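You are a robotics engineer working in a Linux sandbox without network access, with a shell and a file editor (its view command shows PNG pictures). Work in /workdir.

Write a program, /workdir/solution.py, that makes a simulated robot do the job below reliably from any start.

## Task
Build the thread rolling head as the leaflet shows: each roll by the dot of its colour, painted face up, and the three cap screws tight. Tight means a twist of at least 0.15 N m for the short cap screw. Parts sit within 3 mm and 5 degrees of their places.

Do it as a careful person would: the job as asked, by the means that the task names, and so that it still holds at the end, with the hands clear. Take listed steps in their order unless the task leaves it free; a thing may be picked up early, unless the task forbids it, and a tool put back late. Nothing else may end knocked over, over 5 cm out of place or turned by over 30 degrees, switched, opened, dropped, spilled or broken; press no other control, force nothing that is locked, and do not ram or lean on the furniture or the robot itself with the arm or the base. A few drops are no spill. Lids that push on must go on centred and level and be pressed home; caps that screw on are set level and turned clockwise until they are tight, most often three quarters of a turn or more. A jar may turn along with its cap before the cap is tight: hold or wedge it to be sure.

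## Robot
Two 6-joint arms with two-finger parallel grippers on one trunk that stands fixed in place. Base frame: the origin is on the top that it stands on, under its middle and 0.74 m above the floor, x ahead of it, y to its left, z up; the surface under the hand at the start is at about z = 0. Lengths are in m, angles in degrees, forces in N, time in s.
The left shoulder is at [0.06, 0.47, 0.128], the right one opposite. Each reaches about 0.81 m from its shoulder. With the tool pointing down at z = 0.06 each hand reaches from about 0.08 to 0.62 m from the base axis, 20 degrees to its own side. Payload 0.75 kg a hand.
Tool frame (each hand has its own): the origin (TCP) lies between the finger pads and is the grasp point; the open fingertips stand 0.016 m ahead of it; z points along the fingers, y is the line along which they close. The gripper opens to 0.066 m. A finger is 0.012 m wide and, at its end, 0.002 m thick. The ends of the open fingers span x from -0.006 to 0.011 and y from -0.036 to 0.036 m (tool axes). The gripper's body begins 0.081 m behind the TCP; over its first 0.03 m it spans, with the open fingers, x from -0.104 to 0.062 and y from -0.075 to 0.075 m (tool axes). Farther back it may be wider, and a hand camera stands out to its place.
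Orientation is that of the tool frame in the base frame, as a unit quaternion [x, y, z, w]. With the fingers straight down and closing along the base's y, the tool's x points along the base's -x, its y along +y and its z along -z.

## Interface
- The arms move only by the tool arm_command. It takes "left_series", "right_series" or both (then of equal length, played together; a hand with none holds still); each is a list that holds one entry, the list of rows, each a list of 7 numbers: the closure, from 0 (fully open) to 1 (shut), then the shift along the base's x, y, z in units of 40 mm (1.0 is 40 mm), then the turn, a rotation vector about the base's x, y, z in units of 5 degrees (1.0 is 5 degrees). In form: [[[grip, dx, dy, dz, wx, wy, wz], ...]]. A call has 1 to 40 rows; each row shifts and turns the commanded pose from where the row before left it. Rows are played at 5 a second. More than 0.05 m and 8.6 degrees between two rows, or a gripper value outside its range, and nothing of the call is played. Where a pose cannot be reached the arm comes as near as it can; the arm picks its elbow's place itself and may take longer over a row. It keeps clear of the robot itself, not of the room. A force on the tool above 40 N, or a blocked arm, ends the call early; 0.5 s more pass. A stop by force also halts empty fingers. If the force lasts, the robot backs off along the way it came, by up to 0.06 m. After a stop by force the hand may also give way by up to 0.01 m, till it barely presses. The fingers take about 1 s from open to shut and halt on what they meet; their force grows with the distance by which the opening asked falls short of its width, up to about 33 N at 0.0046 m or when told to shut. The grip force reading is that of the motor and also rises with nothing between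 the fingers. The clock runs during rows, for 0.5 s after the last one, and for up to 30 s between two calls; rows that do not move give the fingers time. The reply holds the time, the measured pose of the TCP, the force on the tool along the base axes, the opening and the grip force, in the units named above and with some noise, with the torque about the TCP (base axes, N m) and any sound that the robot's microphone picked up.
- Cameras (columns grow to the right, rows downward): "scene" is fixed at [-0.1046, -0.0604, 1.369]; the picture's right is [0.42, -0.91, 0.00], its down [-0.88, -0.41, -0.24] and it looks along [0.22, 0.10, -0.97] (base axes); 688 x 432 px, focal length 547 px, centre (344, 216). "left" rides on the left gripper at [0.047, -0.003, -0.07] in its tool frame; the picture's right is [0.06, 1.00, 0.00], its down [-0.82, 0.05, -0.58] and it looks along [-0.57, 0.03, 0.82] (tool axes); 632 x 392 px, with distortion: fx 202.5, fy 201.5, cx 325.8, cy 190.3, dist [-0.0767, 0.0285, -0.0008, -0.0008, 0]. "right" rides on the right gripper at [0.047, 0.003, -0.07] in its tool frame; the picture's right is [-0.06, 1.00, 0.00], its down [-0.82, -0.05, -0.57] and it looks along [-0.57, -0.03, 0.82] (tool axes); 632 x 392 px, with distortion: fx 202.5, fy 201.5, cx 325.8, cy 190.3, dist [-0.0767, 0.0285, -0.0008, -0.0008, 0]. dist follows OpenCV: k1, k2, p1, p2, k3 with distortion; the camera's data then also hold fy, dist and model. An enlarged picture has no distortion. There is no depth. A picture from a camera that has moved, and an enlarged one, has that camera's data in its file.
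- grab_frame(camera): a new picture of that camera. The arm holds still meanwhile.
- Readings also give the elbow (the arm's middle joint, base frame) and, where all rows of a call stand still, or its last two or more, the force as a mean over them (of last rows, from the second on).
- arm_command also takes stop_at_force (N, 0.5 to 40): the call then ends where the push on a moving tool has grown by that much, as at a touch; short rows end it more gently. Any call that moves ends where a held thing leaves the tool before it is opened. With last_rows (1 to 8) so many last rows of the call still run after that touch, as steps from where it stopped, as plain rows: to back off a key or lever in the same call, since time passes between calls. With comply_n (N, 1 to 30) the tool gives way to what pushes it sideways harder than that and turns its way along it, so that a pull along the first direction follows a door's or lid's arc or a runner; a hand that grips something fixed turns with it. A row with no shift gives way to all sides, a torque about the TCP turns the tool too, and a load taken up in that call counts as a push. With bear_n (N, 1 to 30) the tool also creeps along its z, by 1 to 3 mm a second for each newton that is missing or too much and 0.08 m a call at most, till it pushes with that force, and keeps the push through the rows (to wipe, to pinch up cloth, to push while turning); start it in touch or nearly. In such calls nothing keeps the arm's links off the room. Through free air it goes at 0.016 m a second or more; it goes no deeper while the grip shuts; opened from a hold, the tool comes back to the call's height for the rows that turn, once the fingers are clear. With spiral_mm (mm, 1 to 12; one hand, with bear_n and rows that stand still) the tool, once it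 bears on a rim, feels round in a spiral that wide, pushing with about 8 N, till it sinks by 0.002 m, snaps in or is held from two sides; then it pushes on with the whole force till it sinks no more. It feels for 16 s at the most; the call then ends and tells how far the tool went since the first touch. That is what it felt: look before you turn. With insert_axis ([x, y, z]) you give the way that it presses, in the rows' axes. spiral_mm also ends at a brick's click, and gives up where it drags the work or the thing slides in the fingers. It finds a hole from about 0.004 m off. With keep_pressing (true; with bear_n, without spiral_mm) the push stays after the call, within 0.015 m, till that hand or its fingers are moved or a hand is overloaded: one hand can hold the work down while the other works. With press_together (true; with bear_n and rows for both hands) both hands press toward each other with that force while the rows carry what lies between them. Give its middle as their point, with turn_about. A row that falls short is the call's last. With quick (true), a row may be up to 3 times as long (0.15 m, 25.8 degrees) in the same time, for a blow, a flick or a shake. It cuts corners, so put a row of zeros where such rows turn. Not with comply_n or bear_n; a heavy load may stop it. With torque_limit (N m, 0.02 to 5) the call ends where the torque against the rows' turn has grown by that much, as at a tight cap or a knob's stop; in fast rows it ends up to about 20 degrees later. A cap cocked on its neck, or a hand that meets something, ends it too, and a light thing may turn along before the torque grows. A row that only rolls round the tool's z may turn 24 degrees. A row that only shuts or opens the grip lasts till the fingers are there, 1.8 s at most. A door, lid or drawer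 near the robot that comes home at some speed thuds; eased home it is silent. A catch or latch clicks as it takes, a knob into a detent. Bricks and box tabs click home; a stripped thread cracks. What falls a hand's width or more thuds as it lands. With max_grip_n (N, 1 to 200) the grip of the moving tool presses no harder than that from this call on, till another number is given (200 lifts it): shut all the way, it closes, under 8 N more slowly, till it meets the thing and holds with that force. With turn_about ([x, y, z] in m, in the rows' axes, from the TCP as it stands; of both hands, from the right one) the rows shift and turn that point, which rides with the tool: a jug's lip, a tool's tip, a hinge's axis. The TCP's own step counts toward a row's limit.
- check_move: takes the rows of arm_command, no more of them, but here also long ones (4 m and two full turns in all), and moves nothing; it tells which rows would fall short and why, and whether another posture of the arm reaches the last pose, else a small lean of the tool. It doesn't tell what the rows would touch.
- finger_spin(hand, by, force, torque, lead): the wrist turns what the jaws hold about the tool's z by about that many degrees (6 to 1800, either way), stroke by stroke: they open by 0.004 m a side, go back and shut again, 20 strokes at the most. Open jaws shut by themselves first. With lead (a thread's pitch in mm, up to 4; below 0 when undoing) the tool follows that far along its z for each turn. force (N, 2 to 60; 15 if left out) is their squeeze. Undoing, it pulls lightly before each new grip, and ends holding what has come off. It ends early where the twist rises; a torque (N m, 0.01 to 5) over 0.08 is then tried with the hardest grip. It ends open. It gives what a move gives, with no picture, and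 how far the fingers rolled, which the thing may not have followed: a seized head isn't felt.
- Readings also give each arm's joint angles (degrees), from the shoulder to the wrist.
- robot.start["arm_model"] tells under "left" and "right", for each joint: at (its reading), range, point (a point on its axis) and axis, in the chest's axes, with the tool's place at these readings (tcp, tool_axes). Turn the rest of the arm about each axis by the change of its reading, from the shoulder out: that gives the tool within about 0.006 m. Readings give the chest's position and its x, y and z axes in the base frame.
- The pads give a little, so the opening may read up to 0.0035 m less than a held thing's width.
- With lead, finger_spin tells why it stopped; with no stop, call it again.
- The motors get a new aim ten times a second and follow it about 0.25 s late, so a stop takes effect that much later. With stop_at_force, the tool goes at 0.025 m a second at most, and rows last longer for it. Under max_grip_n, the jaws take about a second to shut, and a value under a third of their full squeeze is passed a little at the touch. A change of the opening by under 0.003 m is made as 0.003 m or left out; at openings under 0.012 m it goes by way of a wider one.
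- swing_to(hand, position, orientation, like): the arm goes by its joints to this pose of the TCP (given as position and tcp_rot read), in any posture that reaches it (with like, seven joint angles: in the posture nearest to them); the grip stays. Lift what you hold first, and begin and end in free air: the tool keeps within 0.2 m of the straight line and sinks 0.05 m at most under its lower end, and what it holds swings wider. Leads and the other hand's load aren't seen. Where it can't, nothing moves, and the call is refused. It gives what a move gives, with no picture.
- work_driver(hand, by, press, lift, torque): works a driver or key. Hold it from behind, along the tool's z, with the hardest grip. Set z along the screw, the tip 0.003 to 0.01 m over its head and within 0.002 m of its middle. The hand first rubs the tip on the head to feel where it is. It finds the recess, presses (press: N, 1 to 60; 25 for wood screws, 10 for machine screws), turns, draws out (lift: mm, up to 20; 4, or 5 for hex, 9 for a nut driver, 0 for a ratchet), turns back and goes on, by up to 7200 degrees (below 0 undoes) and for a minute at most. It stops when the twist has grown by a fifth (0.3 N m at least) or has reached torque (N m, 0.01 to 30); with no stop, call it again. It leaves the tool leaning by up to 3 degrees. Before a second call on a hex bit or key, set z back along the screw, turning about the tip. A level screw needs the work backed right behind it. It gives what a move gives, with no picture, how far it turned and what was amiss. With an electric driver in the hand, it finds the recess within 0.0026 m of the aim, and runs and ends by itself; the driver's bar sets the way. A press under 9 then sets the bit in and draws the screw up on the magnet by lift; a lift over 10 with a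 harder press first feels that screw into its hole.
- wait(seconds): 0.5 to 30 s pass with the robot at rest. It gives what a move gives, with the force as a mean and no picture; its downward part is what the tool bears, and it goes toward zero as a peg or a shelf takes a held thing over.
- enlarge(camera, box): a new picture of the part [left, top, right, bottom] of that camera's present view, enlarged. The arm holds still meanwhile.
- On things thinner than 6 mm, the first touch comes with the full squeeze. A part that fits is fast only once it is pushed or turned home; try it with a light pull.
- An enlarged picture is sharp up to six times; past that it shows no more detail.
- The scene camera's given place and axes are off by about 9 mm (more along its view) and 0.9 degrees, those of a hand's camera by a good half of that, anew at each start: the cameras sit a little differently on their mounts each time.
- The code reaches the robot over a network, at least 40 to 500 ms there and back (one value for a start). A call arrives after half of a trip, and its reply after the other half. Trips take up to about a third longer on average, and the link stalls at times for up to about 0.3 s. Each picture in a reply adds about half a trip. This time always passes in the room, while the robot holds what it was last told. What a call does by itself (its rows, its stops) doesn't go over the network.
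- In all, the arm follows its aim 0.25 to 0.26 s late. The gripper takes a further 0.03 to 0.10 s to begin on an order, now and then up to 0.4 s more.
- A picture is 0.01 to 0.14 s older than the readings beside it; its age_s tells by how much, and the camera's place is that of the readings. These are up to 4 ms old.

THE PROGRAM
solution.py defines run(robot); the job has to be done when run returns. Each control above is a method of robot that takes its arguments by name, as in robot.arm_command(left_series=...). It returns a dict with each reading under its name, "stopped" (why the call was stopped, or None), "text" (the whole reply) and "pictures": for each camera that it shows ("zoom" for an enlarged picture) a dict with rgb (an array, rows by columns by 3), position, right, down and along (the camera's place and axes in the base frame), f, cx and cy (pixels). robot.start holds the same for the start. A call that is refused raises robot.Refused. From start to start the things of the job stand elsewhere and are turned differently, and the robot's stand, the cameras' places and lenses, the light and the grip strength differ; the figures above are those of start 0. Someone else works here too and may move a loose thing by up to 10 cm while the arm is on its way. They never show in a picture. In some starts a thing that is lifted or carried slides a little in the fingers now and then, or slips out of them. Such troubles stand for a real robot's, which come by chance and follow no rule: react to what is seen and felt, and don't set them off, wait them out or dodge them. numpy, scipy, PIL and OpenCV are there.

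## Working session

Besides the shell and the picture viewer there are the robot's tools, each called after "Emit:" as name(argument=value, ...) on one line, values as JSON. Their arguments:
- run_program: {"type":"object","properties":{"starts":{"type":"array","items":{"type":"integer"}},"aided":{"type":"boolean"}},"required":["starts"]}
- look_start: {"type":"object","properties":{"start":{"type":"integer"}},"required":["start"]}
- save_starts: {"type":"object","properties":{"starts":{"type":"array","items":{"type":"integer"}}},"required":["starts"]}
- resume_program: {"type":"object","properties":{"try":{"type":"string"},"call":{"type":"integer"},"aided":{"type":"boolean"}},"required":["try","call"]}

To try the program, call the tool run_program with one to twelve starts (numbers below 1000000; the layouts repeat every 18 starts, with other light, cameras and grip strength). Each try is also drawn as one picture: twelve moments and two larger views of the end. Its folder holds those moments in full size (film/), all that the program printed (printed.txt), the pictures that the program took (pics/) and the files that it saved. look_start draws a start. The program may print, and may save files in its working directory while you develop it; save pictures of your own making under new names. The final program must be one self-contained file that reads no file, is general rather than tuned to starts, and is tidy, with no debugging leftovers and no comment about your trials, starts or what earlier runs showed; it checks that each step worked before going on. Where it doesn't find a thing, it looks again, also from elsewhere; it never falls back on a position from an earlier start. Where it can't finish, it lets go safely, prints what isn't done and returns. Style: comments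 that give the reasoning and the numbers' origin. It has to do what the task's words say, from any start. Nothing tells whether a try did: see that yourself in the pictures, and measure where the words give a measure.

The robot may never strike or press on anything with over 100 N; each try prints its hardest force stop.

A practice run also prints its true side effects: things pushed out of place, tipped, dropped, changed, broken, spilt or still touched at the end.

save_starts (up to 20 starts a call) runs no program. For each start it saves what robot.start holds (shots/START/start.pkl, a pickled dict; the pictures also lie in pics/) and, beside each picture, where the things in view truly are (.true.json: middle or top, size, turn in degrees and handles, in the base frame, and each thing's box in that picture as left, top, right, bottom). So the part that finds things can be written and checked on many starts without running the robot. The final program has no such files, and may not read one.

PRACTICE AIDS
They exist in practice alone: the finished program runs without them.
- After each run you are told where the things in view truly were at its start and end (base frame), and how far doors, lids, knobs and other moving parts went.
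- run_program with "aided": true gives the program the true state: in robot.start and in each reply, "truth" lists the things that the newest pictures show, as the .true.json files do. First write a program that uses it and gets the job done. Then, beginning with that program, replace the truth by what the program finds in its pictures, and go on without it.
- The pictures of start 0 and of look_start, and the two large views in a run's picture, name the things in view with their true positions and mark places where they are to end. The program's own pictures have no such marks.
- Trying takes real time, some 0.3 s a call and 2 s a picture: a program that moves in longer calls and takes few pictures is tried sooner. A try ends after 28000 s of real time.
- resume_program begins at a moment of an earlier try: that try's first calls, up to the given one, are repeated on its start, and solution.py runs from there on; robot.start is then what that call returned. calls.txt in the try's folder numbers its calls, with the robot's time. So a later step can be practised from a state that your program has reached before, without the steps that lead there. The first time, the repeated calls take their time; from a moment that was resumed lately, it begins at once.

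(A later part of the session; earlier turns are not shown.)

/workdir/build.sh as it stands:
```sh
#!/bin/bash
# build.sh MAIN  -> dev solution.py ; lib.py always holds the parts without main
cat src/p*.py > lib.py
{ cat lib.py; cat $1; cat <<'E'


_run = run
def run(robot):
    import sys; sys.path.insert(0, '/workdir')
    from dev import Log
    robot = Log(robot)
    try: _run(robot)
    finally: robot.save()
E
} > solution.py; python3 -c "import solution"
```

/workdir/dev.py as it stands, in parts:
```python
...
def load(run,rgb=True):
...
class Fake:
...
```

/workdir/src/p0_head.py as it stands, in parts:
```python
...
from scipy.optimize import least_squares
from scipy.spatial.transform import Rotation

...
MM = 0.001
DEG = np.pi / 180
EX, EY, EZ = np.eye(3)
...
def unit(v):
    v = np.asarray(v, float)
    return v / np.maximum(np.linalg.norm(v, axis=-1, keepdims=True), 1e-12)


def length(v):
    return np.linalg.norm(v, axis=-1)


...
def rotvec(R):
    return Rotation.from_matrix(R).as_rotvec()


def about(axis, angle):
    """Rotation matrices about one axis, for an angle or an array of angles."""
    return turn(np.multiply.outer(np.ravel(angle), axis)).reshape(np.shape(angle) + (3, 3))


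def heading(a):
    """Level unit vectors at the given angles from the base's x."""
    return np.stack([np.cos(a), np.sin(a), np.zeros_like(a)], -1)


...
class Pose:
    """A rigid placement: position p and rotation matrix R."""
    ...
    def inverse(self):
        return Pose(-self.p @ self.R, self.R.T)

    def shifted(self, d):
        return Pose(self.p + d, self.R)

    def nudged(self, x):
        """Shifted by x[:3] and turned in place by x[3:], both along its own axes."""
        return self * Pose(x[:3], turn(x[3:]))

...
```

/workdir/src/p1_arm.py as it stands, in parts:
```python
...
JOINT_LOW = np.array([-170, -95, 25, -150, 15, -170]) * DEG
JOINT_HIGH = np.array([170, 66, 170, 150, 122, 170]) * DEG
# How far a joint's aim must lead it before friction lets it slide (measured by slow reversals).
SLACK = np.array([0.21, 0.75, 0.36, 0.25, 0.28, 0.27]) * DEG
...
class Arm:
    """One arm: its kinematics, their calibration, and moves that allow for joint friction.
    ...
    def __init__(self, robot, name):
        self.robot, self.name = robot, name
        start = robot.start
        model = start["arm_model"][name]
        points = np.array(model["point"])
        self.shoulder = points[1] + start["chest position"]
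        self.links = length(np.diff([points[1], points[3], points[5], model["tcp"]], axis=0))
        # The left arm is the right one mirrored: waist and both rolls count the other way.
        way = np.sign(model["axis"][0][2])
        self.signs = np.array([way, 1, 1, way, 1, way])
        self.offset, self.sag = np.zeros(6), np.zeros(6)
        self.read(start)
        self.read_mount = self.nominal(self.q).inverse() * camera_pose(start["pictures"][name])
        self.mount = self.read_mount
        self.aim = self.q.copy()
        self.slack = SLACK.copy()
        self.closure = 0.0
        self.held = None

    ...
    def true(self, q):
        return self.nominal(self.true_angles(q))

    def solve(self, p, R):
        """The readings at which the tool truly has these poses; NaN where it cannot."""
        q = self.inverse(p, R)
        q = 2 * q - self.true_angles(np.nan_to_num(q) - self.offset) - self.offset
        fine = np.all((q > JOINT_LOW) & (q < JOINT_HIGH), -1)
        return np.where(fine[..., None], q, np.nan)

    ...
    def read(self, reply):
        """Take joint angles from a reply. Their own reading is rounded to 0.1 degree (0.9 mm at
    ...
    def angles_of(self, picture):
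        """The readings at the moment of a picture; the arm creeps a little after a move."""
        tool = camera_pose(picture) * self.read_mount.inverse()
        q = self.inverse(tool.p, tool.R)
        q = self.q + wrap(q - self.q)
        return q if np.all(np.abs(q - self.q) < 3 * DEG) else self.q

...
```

View /workdir/v/a.png

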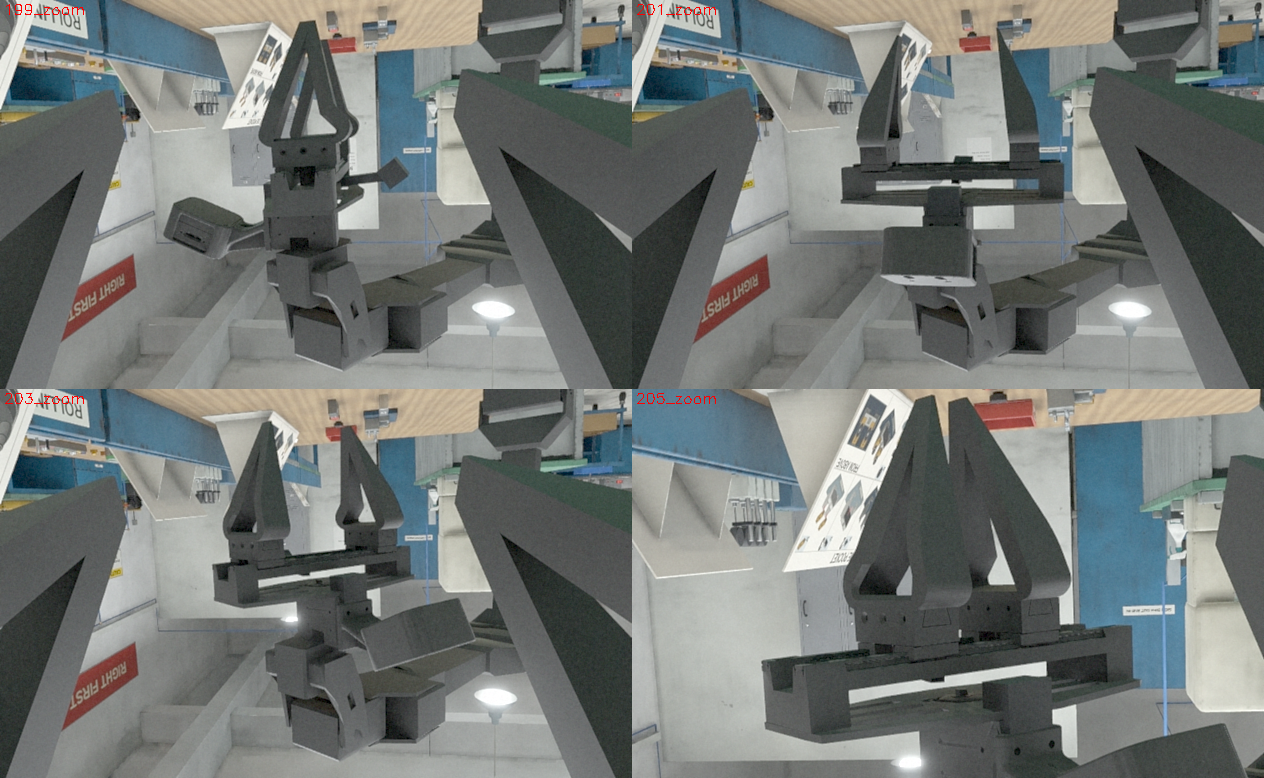

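View /workdir/v/b.png

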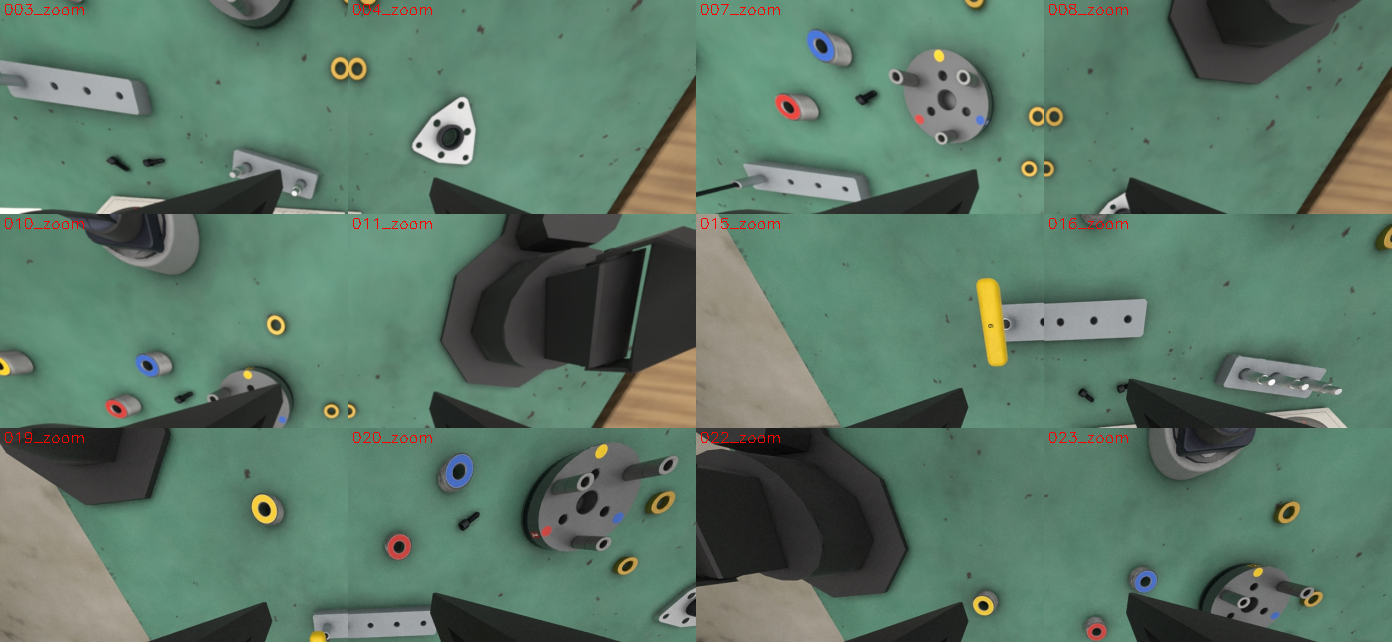

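```bash
cd /workdir
python3 - <<'EOF'
import re
s=open('/workdir/src/p0_head.py').read()
s=s.replace("from scipy.spatial.transform","from scipy.spatial import ConvexHull\nfrom scipy.spatial.transform")
s+='''

class Solid:
    """A convex body, given by its corners; used for what hides what and what would touch what."""

    def __init__(self, corners, planes=None):
        self.corners = np.asarray(corners, float)
        if planes is None:
            planes = np.unique(ConvexHull(self.corners).equations.round(7), axis=0)
        self.planes = planes

    def at(self, pose):
        normals = self.planes[:, :3] @ pose.R.T
        return Solid(pose(self.corners), np.c_[normals, self.planes[:, 3] - normals @ pose.p])

    def gap(self, points):
        """A lower bound of the points' distances from the solid, negative inside."""
        return (points @ self.planes[:, :3].T + self.planes[:, 3]).max(-1)

    def hides(self, eye, points, grow=0.0):
        """Which of the lines of sight from eye to the points pass through the solid."""
        outside = self.planes[:, :3] @ eye + self.planes[:, 3] - grow
        rate = (points - eye) @ self.planes[:, :3].T
        t = -outside / np.where(np.abs(rate) < 1e-12, 1e-12, rate)
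        enter = np.where(rate < 0, t, 0).max(-1)
        leave = np.where(rate >= 0, t, 1).min(-1)
        return enter < np.minimum(leave, 1 - (1.5 * MM + 3 * grow) / length(points - eye))

    def skin(self, spacing=6 * MM):
        """Points all over the surface, about that far apart."""
        points = []
        for a, b, c in self.corners[ConvexHull(self.corners).simplices]:
            n = int(max(length(a - b), length(b - c), length(c - a)) / spacing * 1.5) + 1
            u, v = np.mgrid[:n + 1, :n + 1].reshape(2, -1) / n
            points.append((a + np.outer(u, b - a) + np.outer(v, c - a))[u + v <= 1 + 1e-9])
        points = np.vstack(points)
        return points[np.unique(np.round(points / spacing), axis=0, return_index=True)[1]]


def rim(radius, z, centre=(0, 0), count=12):
    a = np.arange(count) * 2 * np.pi / count
    return radius * heading(a) + (centre[0], centre[1], z)


def drum(radius, z0, z1, centre=(0, 0), count=12):
    """An upright cylinder, in mm."""
    return Solid(np.vstack([rim(radius, z, centre, count) for z in (z0, z1)]) * MM)


def brick(xs, ys, zs):
    """A box between pairs of coordinates, in mm."""
    return Solid(np.array([(x, y, z) for x in xs for y in ys for z in zs]) * MM)
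'''
open('/workdir/src/p0_head.py','w').write(s)
s=open('/workdir/src/p1_arm.py').read()
s=s.replace("""        fine = np.all((q > JOINT_LOW) & (q < JOINT_HIGH), -1)
""","""        fine = np.all((q > JOINT_LOW) & (q < JOINT_HIGH), -1) & (q[..., 0] * self.signs[0] < WAIST_INWARD)
""").replace("""# How far a joint's aim""","""# The robot keeps an arm from turning more than 77 degrees toward its trunk.
WAIST_INWARD = 75.5 * DEG
# How far a joint's aim""")
open('/workdir/src/p1_arm.py','w').write(s)
EOF
cat > src/p2_vision.py <<'EOF'


# ---------------------------------------------------------------- pictures

# Colours are handled as logarithms: brightness, red over green and blue over green. Exposure and
# colour cast then only add constants, which the green mat of the bench gives away.
MAT = np.array([0.0, -0.42, -0.20])         # the mat's own colour in neutral light
ANY, BRIGHTER, DARKER = np.zeros(3), np.array([1.0, 0, 0]), np.array([-1.0, 0, 0])


def log_colours(rgb):
    v = np.log(cv2.GaussianBlur(rgb.astype(np.float32), (0, 0), 0.9) + 8)
    return np.dstack([v.mean(2), v[..., 0] - v[..., 1], v[..., 2] - v[..., 1]])


class Shot:
    """An enlarged picture of a hand camera, and the true pose that it was taken from."""

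    def __init__(self, picture, arm, q, opening):
        self.arm, self.q = arm, q
        self.f, self.centre = picture["f"], np.array([picture["cx"], picture["cy"]]) - 0.5
        self.colours = log_colours(np.asarray(picture["rgb"]))
        self.size = np.array(self.colours.shape[1::-1])
        self.opening = opening
        self.rgb = picture["rgb"]; self.file = picture.get("file")  #DBG
        self.balance()
        self.locate()

    def balance(self):
        """Shift the colours so that the mat gets its own; keep the last shift if little is seen."""
        sample = self.colours[::4, ::4].reshape(-1, 3)
        known = self.arm.cast
        c = sample - (0 if known is None else known)
        wide = 0.22 if known is None else 0.10
        mat = (np.abs(c[:, 1] - MAT[1]) < wide) & (np.abs(c[:, 2] - MAT[2]) < wide) & (sample[:, 0] > 3.9)
        if mat.mean() > 0.1:
            shift = np.median(sample[mat], 0) - MAT
            self.arm.cast = shift if known is None else np.r_[shift[0], 0.8 * known[1:] + 0.2 * shift[1:]]
        self.colours -= np.float32([4.8, 0, 0] if self.arm.cast is None else self.arm.cast)

    def locate(self):
        self.tool = self.arm.true(self.q)
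        self.camera = self.tool * self.arm.mount
        self.fingers = [s.at(self.tool) for s in fingers(self.opening)]

    def project(self, points):
        v = (np.asarray(points) - self.camera.p) @ self.camera.R
        return v[..., :2] / np.maximum(v[..., 2:], 1e-3) * self.f + self.centre

    def rays(self, pixels):
        v = (np.asarray(pixels, float) - self.centre) / self.f
        return unit(np.concatenate([v, np.ones_like(v[..., :1])], -1) @ self.camera.R.T)

    def on_level(self, pixels, z):
        """Where the pixels' lines of sight meet the level z."""
        rays = self.rays(pixels)
        return self.camera.p + rays * (z - self.camera.p[2]) / np.minimum(rays[..., 2:], -0.05)

    def scale(self, point):
        """Pixels per metre at a point."""
        return self.f / max((point - self.camera.p) @ self.camera.axis, 0.02)

    def sample(self, pixels, image=None):
        pixels = np.atleast_3d(np.float32(pixels))
        return cv2.remap(self.colours if image is None else image, pixels[..., 0], pixels[..., 1],
                         cv2.INTER_LINEAR, borderMode=cv2.BORDER_REPLICATE)

    def colour_at(self, points):
        return self.sample(self.project(points)[None])[0]

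    def sees(self, points, solids=(), hand=2 * MM):
        """Which points are in the picture, and hidden neither by the fingers nor by the solids."""
        pixels = self.project(points)
        seen = np.all((pixels > 3) & (pixels < self.size - 4), -1)
        for solid in self.fingers if hand is not None else ():
            seen &= ~solid.hides(self.camera.p, points, hand)
        for solid in solids:
            seen &= ~solid.hides(self.camera.p, points, 0.3 * MM)
        return seen

    def free_of_fingers(self):
        mask = np.ones(self.size[::-1], np.uint8)
        for solid in self.fingers:
            front = solid.corners[:8]
            cv2.fillConvexPoly(mask, cv2.convexHull(np.clip(self.project(front), -9000, 9000).astype(np.int32)), 0)
        margin = int(self.scale(self.tool.p) * (1.5 if self.arm.calibrated else 12) * MM) + 1
        return cv2.distanceTransform(mask, cv2.DIST_L2, 3) > margin

    def mask(self, paint):
        light, red, blue = np.moveaxis(self.colours, 2, 0)
        return is_paint(paint, light, red, blue) & self.free_of_fingers()

    def blobs(self, mask, z, least, most):
        """Connected patches of a mask, as they would lie on the level z, if their area (mm^2) fits."""
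        count, labels, stats, _ = cv2.connectedComponentsWithStats(mask.astype(np.uint8))
        found = []
        for i in np.flatnonzero(stats[1:, 4] >= 12) + 1:
            x, y, w, h, _ = stats[i]
            pixels = np.argwhere(labels[y:y + h, x:x + w] == i)[:, ::-1] + (x, y)
            points = self.on_level(pixels, z)
            depth = (points - self.camera.p) @ self.camera.axis
            areas = depth**3 / self.f**2 / max(self.camera.p[2] - z, 0.01) / MM**2
            if least <= areas.sum() <= most:
                found.append(Blob(points, areas, pixels))
        return found


class Blob:
    def __init__(self, points, areas, pixels):
        self.points, self.pixels, self.area = points, pixels, areas.sum()
        self.centre = areas @ points / self.area
        spread, axes = np.linalg.eigh(np.cov(points[:, :2].T, aweights=areas))
        self.width, self.length = np.sqrt(12 * np.maximum(spread, 0))   # of a rectangle that wide
        self.yaw = np.arctan2(axes[1, 1], axes[0, 1])


def is_paint(paint, light, red, blue):
    """The colour classes, with brightness counted from the mat's."""
    if paint == "red":
        return (red > 0.5) & (red - blue > 0.5) & (blue > -0.5) & (light > -0.9)
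    if paint == "yellow":
        return (blue < -0.55) & (red > -0.03) & (red < 0.55) & (light > -0.7)
    if paint == "blue":
        return (blue > 0.27) & (blue - red > 0.55) & (light > -0.8)
    if paint == "grey":
        return (np.abs(red) < 0.2) & (blue > -0.17) & (blue < 0.22) & (light > -0.75)
    if paint == "black":
        return light < -0.85
    return (np.abs(red - MAT[1]) < 0.17) & (np.abs(blue - MAT[2]) < 0.14) & (light > -0.7)


# ---------------------------------------------------------------- fitting shapes to edges
# An outline is an array of edge points, each of four rows: place, tangent, outward direction and
# the change of colour to expect on the way out (zero: any).

def circle(radius, z, centre=(0, 0), change=ANY, count=24):
    """A level circle, in mm."""
    a = (np.arange(count) + 0.5) * 2 * np.pi / count
    out = heading(a)
    return np.stack([(radius * out + (centre[0], centre[1], z)) * MM, heading(a + np.pi / 2), out,
                     np.broadcast_to(change, out.shape)], 1)


def stretch(a, b, out, change=ANY, count=8):
    """A straight edge, in mm."""
    a, b = np.array(a, float), np.array(b, float)
    places = (a + ((np.arange(count) + 0.5) / count)[:, None] * (b - a)) * MM
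    return np.stack(np.broadcast_arrays(places, unit(b - a), unit(out), change), 1)


def polygon(corners, z, change=ANY, spacing=4.0):
    """A level polygon with its corners counter-clockwise, in mm."""
    corners = np.c_[corners, np.full(len(corners), z)]
    return np.vstack([stretch(a, b, np.cross(b - a, EZ), change, int(length(b - a) / spacing) + 1)
                      for a, b in zip(corners, np.roll(corners, -1, 0))])


def flanks(radius, z0, z1, eye, change=ANY, count=8):
    """The two edges that a cylinder about z (in mm) shows to an eye (in m)."""
    half = np.arccos(min(radius * MM / max(length(eye[:2]), 1e-6), 1))
    sides = heading(np.arctan2(eye[1], eye[0]) + np.array([half, -half]))
    return np.vstack([stretch(radius * s + z0 * EZ, radius * s + z1 * EZ, s, change, count) for s in sides])


class Fit:
    """A fitted pose. `support` is the share of the visible outline that lies on a real edge,
    `seen` the share of the outline that is visible at all."""

    def __init__(self, pose, support, seen):
        self.pose, self.support, self.seen = pose, support, seen


def trace(shot, pose, outline):
    """An outline's pixels and their outward normals."""
    points = pose(outline[:, 0])
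    pixels = shot.project(points)
    along, out = (shot.project(points + 1e-4 * outline[:, k] @ pose.R.T) - pixels for k in (1, 2))
    normals = unit(along[:, ::-1] * (1, -1))
    return pixels, normals * np.where(np.sum(normals * out, 1) < 0, -1, 1)[:, None]


def steepness(shot, pixels, normals, changes, offsets):
    """How fast the colour changes as expected, per pixel, at offsets along the normals."""
    line = pixels[:, None] + offsets[:, None] * normals[:, None]
    change = (shot.sample(line + normals[:, None]) - shot.sample(line - normals[:, None])) / 2
    return np.where(changes.any(1)[:, None], np.einsum("ijk,ik->ij", change, changes), length(change))


EDGE = 0.022        # a change per pixel that stands well clear of the pictures' grain


def best_shift(shot, pose, outline, reach):
    """The pose shifted across the line of sight, by up to reach, to where most edges agree."""
    pixels, normals = trace(shot, pose, outline)
    scale = shot.scale(pose(outline[:, 0].mean(0)))
    step = max(1.5, reach * scale / 16)
    grid = np.arange(-reach * scale, reach * scale + step / 2, step)
    shifts = np.stack(np.meshgrid(grid, grid), -1).reshape(-1, 2)
    blurred = cv2.GaussianBlur(shot.colours, (0, 0), step / 2)
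    places = pixels + shifts[:, None]
    change = shot.sample(places + normals * step, blurred) - shot.sample(places - normals * step, blurred)
    changes = outline[:, 3]
    strength = np.where(changes.any(1), np.sum(change * changes, -1), length(change))
    votes = np.clip(strength, -0.1, 0.3).mean(1) * (1 - 0.1 * length(shifts) / (reach * scale))
    return shifts[np.argmax(votes)]


def fit(shot, pose, shape, sigma, reach=2 * MM, search=0.0, solids=(), hand=2 * MM, prior=None):
    """Move a shape from pose until its outline lies on the picture's edges.

    shape.outline(eye) gives the edges to look for. sigma says how far the pose may stray from
    the prior, along and about its own axes; reach is how far off an edge may be at first, and
    search how far to look for the shape as a whole before that.
    """
    prior, sigma = prior or pose, np.asarray(sigma, float)

    def visible():
        outline = shape.outline(pose.inverse()(shot.camera.p))
        own = [s.at(pose) for s in shape.hiding]
        seen = shot.sees(pose(outline[:, 0]), list(solids) + own, hand)
        return outline[seen], seen.mean()

    def settle(outline, targets, normals, weights, soft):
        """One Gauss-Newton step toward targets along the normals; soft (px) tames outliers."""
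        miss = lambda at: np.sum((shot.project(at(outline[:, 0])) - targets) * normals, 1)
        base = miss(pose)
        J = np.stack([(miss(pose.nudged(1e-5 * e)) - base) / 1e-5 for e in np.eye(6)], 1)
        away = prior.inverse() * pose
        away = np.r_[away.p, rotvec(away.R)]
        x = np.zeros(6)
        for k in range(4):
            w = weights / (1 + ((base + J @ x) / (soft * (2 if k == 0 else 1)))**2) / max(soft, 1)**2
            x = -np.linalg.solve(J.T @ (J * w[:, None]) + np.diag(sigma**-2), J.T @ (w * base) + away / sigma**2)
        return pose.nudged(x)

    outline, seen = visible()
    if len(outline) < 8:
        return Fit(pose, 0.0, seen)
    if search:
        pixels, normals = trace(shot, pose, outline)
        shift = best_shift(shot, pose, outline, search)
        prior = pose = settle(outline, pixels + shift, normals, np.full(len(outline), 1e3), 30)
    scale = shot.scale(pose(outline[:, 0].mean(0)))
    for width in np.geomspace(max(reach * scale, 2.5), max(0.4 * MM * scale, 2.0), 4):
        outline, seen = visible()
        if len(outline) < 8:
            return Fit(pose, 0.0, seen)
        pixels, normals = trace(shot, pose, outline)
        offsets = np.arange(-width, width + 0.25, 0.5)
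        steep = steepness(shot, pixels, normals, outline[:, 3], offsets)
        peak = (steep[:, 1:-1] >= steep[:, :-2]) & (steep[:, 1:-1] >= steep[:, 2:])
        liking = np.sqrt(np.maximum(steep[:, 1:-1], 0)) * peak * np.exp(-0.5 * (offsets[1:-1] / width)**2)
        k, i = np.argmax(liking, 1) + 1, np.arange(len(outline))
        a, b, c = steep[i, k - 1], steep[i, k], steep[i, k + 1]
        offset = offsets[k] + 0.5 * np.clip(0.5 * (a - c) / np.minimum(a - 2 * b + c, -1e-9), -1, 1)
        weights = np.clip(b / EDGE - 0.4, 0, 1) * peak[i, k - 1]
        targets = pixels + offset[:, None] * normals
        pose = settle(outline, targets, normals, weights, width / 3)
    miss = np.abs(np.sum((shot.project(pose(outline[:, 0])) - targets) * normals, 1))
    good = weights * (miss < max(1.0, 0.25 * MM * scale))
    shot.fits = getattr(shot, 'fits', []) + [(shot.project(pose(outline[:, 0])), good)]  #DBG
    return Fit(pose, good.mean(), seen)
EOF
cat > src/p3_shapes.py <<'EOF'


# ---------------------------------------------------------------- shapes
# Sizes are in mm, measured on close pictures. Each part's frame has its origin in the middle of
# its underside and z up, as the part sits in the finished head.

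def fingers(opening):
    """The two fingers in the tool frame, their first eight corners being the tapered front."""
    half = opening / MM / 2
    corners = np.array([(x, half + y, z) for z, xs, thick in
                        ((16, (-6, 6), 2), (-50, (-27, 29), 21), (-81, (-22, 22), 22))
                        for x in xs for y in (0, thick)]) * MM
    return [Solid(corners * (1, side, 1)) for side in (1, -1)]


class Shape:
    edges = None        # the outline, where it does not depend on the viewpoint
    hiding = ()         # solids that may hide pieces of the outline

    def outline(self, eye):
        return self.edges


BODY_TOP, POST_TOP = 34.0, 69.2
THIRDS = np.arange(3) * 2 * np.pi / 3
PAINTS = ("red", "yellow", "blue")      # the dots, counter-clockwise from the body's x
DOTS, SEATS, POSTS = (r * heading(THIRDS)[:, :2] for r in (49, 28, -45))


class Body(Shape):
    def __init__(self):
        self.edges = np.vstack(
            [circle(55.8, BODY_TOP, count=72), circle(12.9, BODY_TOP)]
            + [circle(6.0, BODY_TOP, c) for c in DOTS] + [circle(6.08, BODY_TOP, c) for c in SEATS]
            + [circle(r, POST_TOP, c) for c in POSTS for r in (7.5, 4.9)])
        self.hiding = [drum(8, BODY_TOP, POST_TOP - 1, c) for c in POSTS]
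EOF
sed -i 's/        self.held = None/        self.held = None\n        self.cast = None                # its camera'"'"'s colour shift\n        self.calibrated = False/' src/p1_arm.py
cat src/p*.py > lib.py
cat > viz.py <<'EOF'
from lib import *; from dev import *
def shots(run,pick=lambda p:True,cal=None):
    lg,notes,ps=load(run); A={h:Arm(Fake(lg),h) for h in ('left','right')}; out=[]
    for p in ps:
        if p['cam'] not in A or not pick(p): continue
        a=A[p['cam']]; a.read(p['read']); s=Shot(p,a,a.angles_of(p),a.opening); s.p=p; out.append(s)
    return lg,notes,A,out
def draw(s,gamma=.8):
    im=(255*(s.rgb[:,:,::-1]/255)**gamma).astype('u1').copy()
    for px,g in getattr(s,'fits',[]):
        for (x,y),k in zip(px,g): cv2.circle(im,(int(x*8+.5),int(y*8+.5)),7,(0,255,255) if k>.5 else (0,0,255),-1,cv2.LINE_AA,3)
    return im
def wire(im,s,solid,col=(255,255,0)):
    if ((solid.corners-s.camera.p)@s.camera.axis).min()<.005: return
    cv2.polylines(im,[cv2.convexHull(s.project(solid.corners).astype('i4'))],True,col,1,cv2.LINE_AA)
def sheet(ims,out,cols=3,scale=.7,labels=None):
    ims=[cv2.resize(i,(int(632*scale),int(392*scale)),interpolation=cv2.INTER_AREA) for i in ims]
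    for k,i in enumerate(ims):
        if labels: cv2.putText(i,str(labels[k]),(3,13),0,.45,(255,255,255),1,cv2.LINE_AA)
    while len(ims)%cols: ims.append(0*ims[0])
    cv2.imwrite(out,np.vstack([np.hstack(ims[j:j+cols]) for j in range(0,len(ims),cols)]))
def truths(lg):
    T={}
    for n,kw,r,tag in lg[::-1]:
        for t in r.get('truth') or []: T[(t['name'],tuple(np.round(np.array(t['centre'])*200).tolist()))]=t
    o={}
    for (n,_),t in T.items(): o.setdefault(n,[]).append(t)
    return o
EOF
cat > a6.py <<'EOF'
from viz import *
import itertools
np.set_printoptions(precision=2,suppress=True,linewidth=200)
body=Body()
def find_body(shot):
    dots=[[b for b in shot.blobs(shot.mask(p),BODY_TOP*MM,50,200)] for p in PAINTS]; best=None
    for i,j in ((0,1),(1,2),(2,0)):
        for a,b in itertools.product(dots[i],dots[j]):
            d=b.centre-a.centre; m=(DOTS[j]-DOTS[i])*MM
            if abs(length(d)/length(m)-1)>.17: continue
            R=about(EZ,np.arctan2(d[1],d[0])-np.arctan2(m[1],m[0]))
            pose=Pose((a.centre+b.centre)/2-R@np.r_[(DOTS[i]+DOTS[j])/2,BODY_TOP]*MM,R)
            top=pose([0,0,BODY_TOP*MM]); pose=pose.shifted((top-shot.camera.p)*(length(m)/length(d)-1))
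            f=fit(shot,pose,body,[.02]*3+[.1]*3,reach=5*MM,hand=8*MM); f=fit(shot,f.pose,body,[.02]*3+[.1]*3,reach=1.5*MM,hand=8*MM)
            if best is None or f.support>best.support: best=f
            if best.support>.6: return best
    return best
D={}
for st in (0,4,6,7):
    lg,notes,A,S=shots(f'runs/006_start{st}',lambda p:p['tag'] in('cal','survey')); o=[]; t=time.time()
    for s in S:
        if s.p['tag']!='cal': continue
        f=find_body(s); o.append(f and round(f.support,2))
        if f and f.support>.5:
            last=[k for i,a,k in notes if i<s.p['i'] and a[1]==s.arm.name]
            way=np.zeros(6)
            for k0,k1 in zip(last[:-1],last[1:]): d=k1['q']-k0['q']; way=np.where(abs(d)>.3*DEG,np.sign(d),way)
            rel=s.camera.inverse()*f.pose
            D.setdefault((st,s.arm.name),[]).append((s.q,rel.p,rel.R,way,f.support,f.seen))
    print(st,[float(x) if x else x for x in o],time.time()-t,A['left'].cast,A['right'].cast)
    if st==4: sheet([draw(s) for s in S[12:24]],'v/a.png')
pickle.dump(D,open('v/cal2.pkl','wb'))
EOF
python3 a6.py
```

```text
0 [0.25, 0.24, 0.21, 0.22, 0.23, 0.23, 0.18, 0.23, 0.27, 0.22, 0.27, 0.28, 0.23, 0.19, 0.27, 0.29, 0.21, 0.27, 0.24, 0.24, 0.27, 0.19, 0.21, 0.26, 0.27, 0.25, 0.24, 0.22, 0.28, 0.22, 0.25, 0.25, 0.29, 0.27, 0.29, 0.28] 1.6129491329193115 [ 4.77  0.13 -0.01] [4.74 0.02 0.03]
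4 [0.24, 0.24, 0.22, 0.24, 0.25, 0.17, 0.16, 0.24, 0.21, 0.25, 0.32, 0.21, 0.24, 0.24, 0.23, 0.23, 0.23, 0.2, 0.23, 0.32, 0.23, 0.23, None, 0.25, 0.26, 0.25, 0.24, 0.24, 0.3, 0.27, 0.26, 0.26, 0.23, 0.26, 0.28, 0.23] 1.5044732093811035 [4.74 0.07 0.04] [4.8  0.08 0.05]
6 [0.24, 0.22, 0.34, 0.32, 0.24, 0.33, 0.31, 0.2, 0.29, 0.28, 0.27, 0.31, 0.31, 0.3, 0.22, 0.27, 0.23, 0.2, 0.25, 0.25, 0.35, 0.27, 0.27, 0.23, 0.23, 0.26, 0.29, None, 0.32, 0.22, 0.24, 0.24, 0.22, 0.24, 0.25, 0.24] 1.5419509410858154 [4.61 0.03 0.07] [4.57 0.06 0.05]
7 [0.26, 0.27, 0.3, 0.33, 0.26, 0.23, 0.22, 0.23, 0.24, 0.25, 0.32, 0.22, 0.22, 0.29, 0.23, 0.28, 0.23, 0.25, 0.29, 0.19, 0.2, 0.3, None, 0.22, None, None, 0.24, None, 0.3, 0.27, 0.22, 0.28, 0.26, 0.25, 0.3, 0.31] 1.3807315826416016 [4.62 0.05 0.05] [4.72 0.05 0.06]
```

View /workdir/v/a.png

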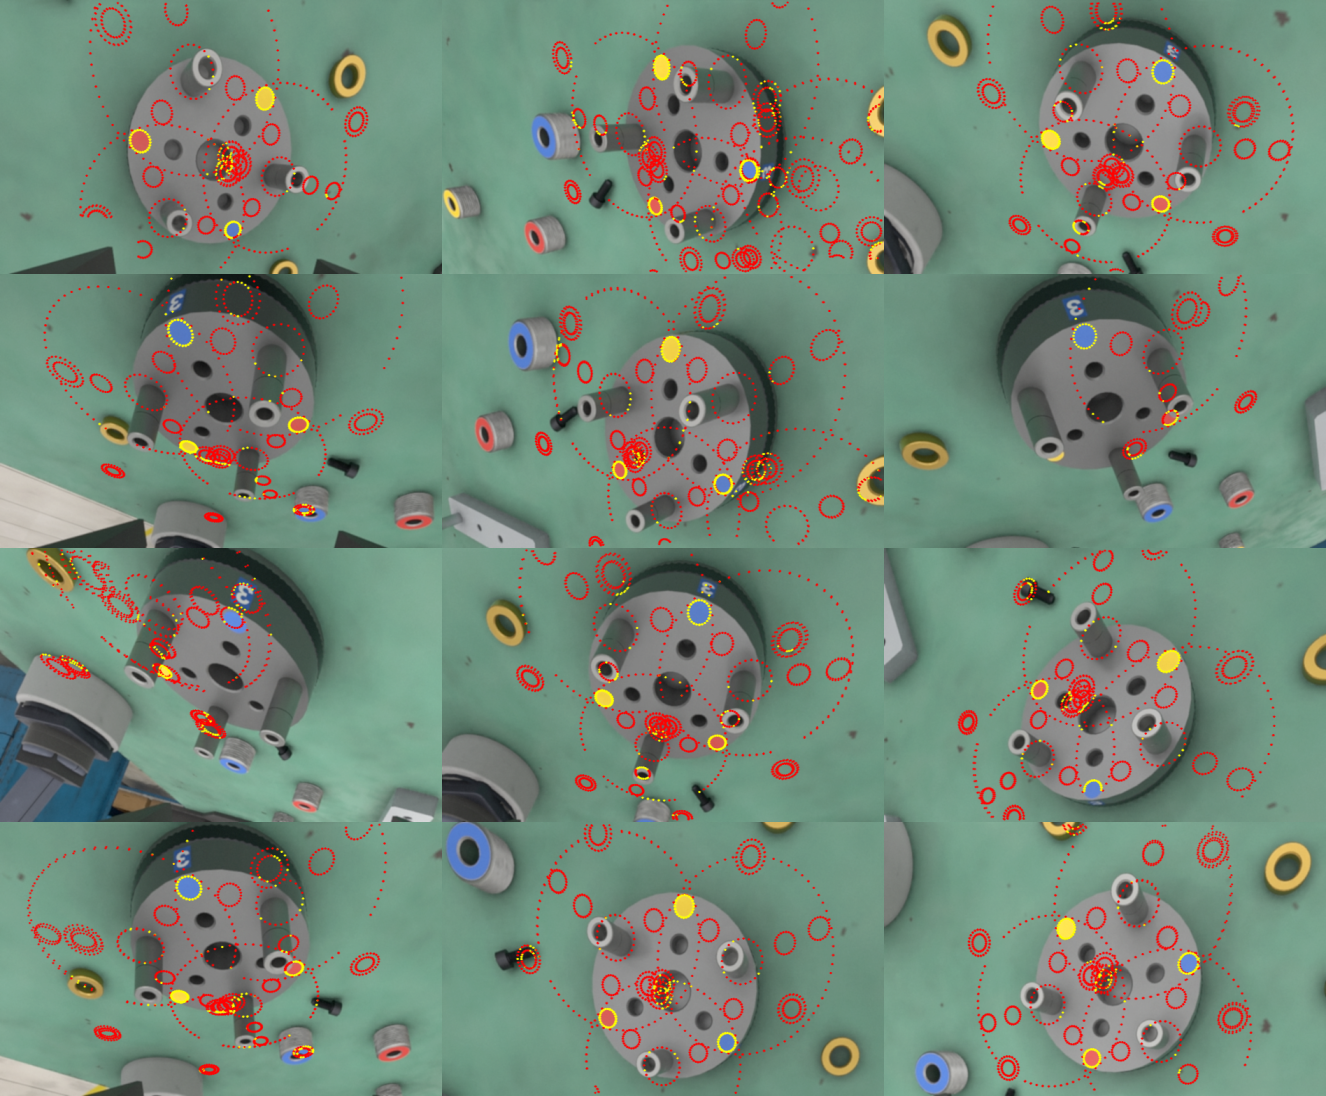

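```bash
cd /workdir && ls && wc -l src/*.py *.py
```

```text
__pycache__
a1.py
a2.py
a3.py
a4.py
a5.py
a6.py
build.sh
dev.py
lib.py
m_cal.py
mont.py
pics
runs
shots
solution.py
src
start0
v
vis0.py
viz.py
  157 src/p0_head.py
  200 src/p1_arm.py
  262 src/p2_vision.py
   36 src/p3_shapes.py
   13 a1.py
   52 a2.py
   27 a3.py
   18 a4.py
    8 a5.py
   32 a6.py
   42 dev.py
  655 lib.py
   42 m_cal.py
   13 mont.py
  351 solution.py
   28 vis0.py
   28 viz.py
 1964 total
```

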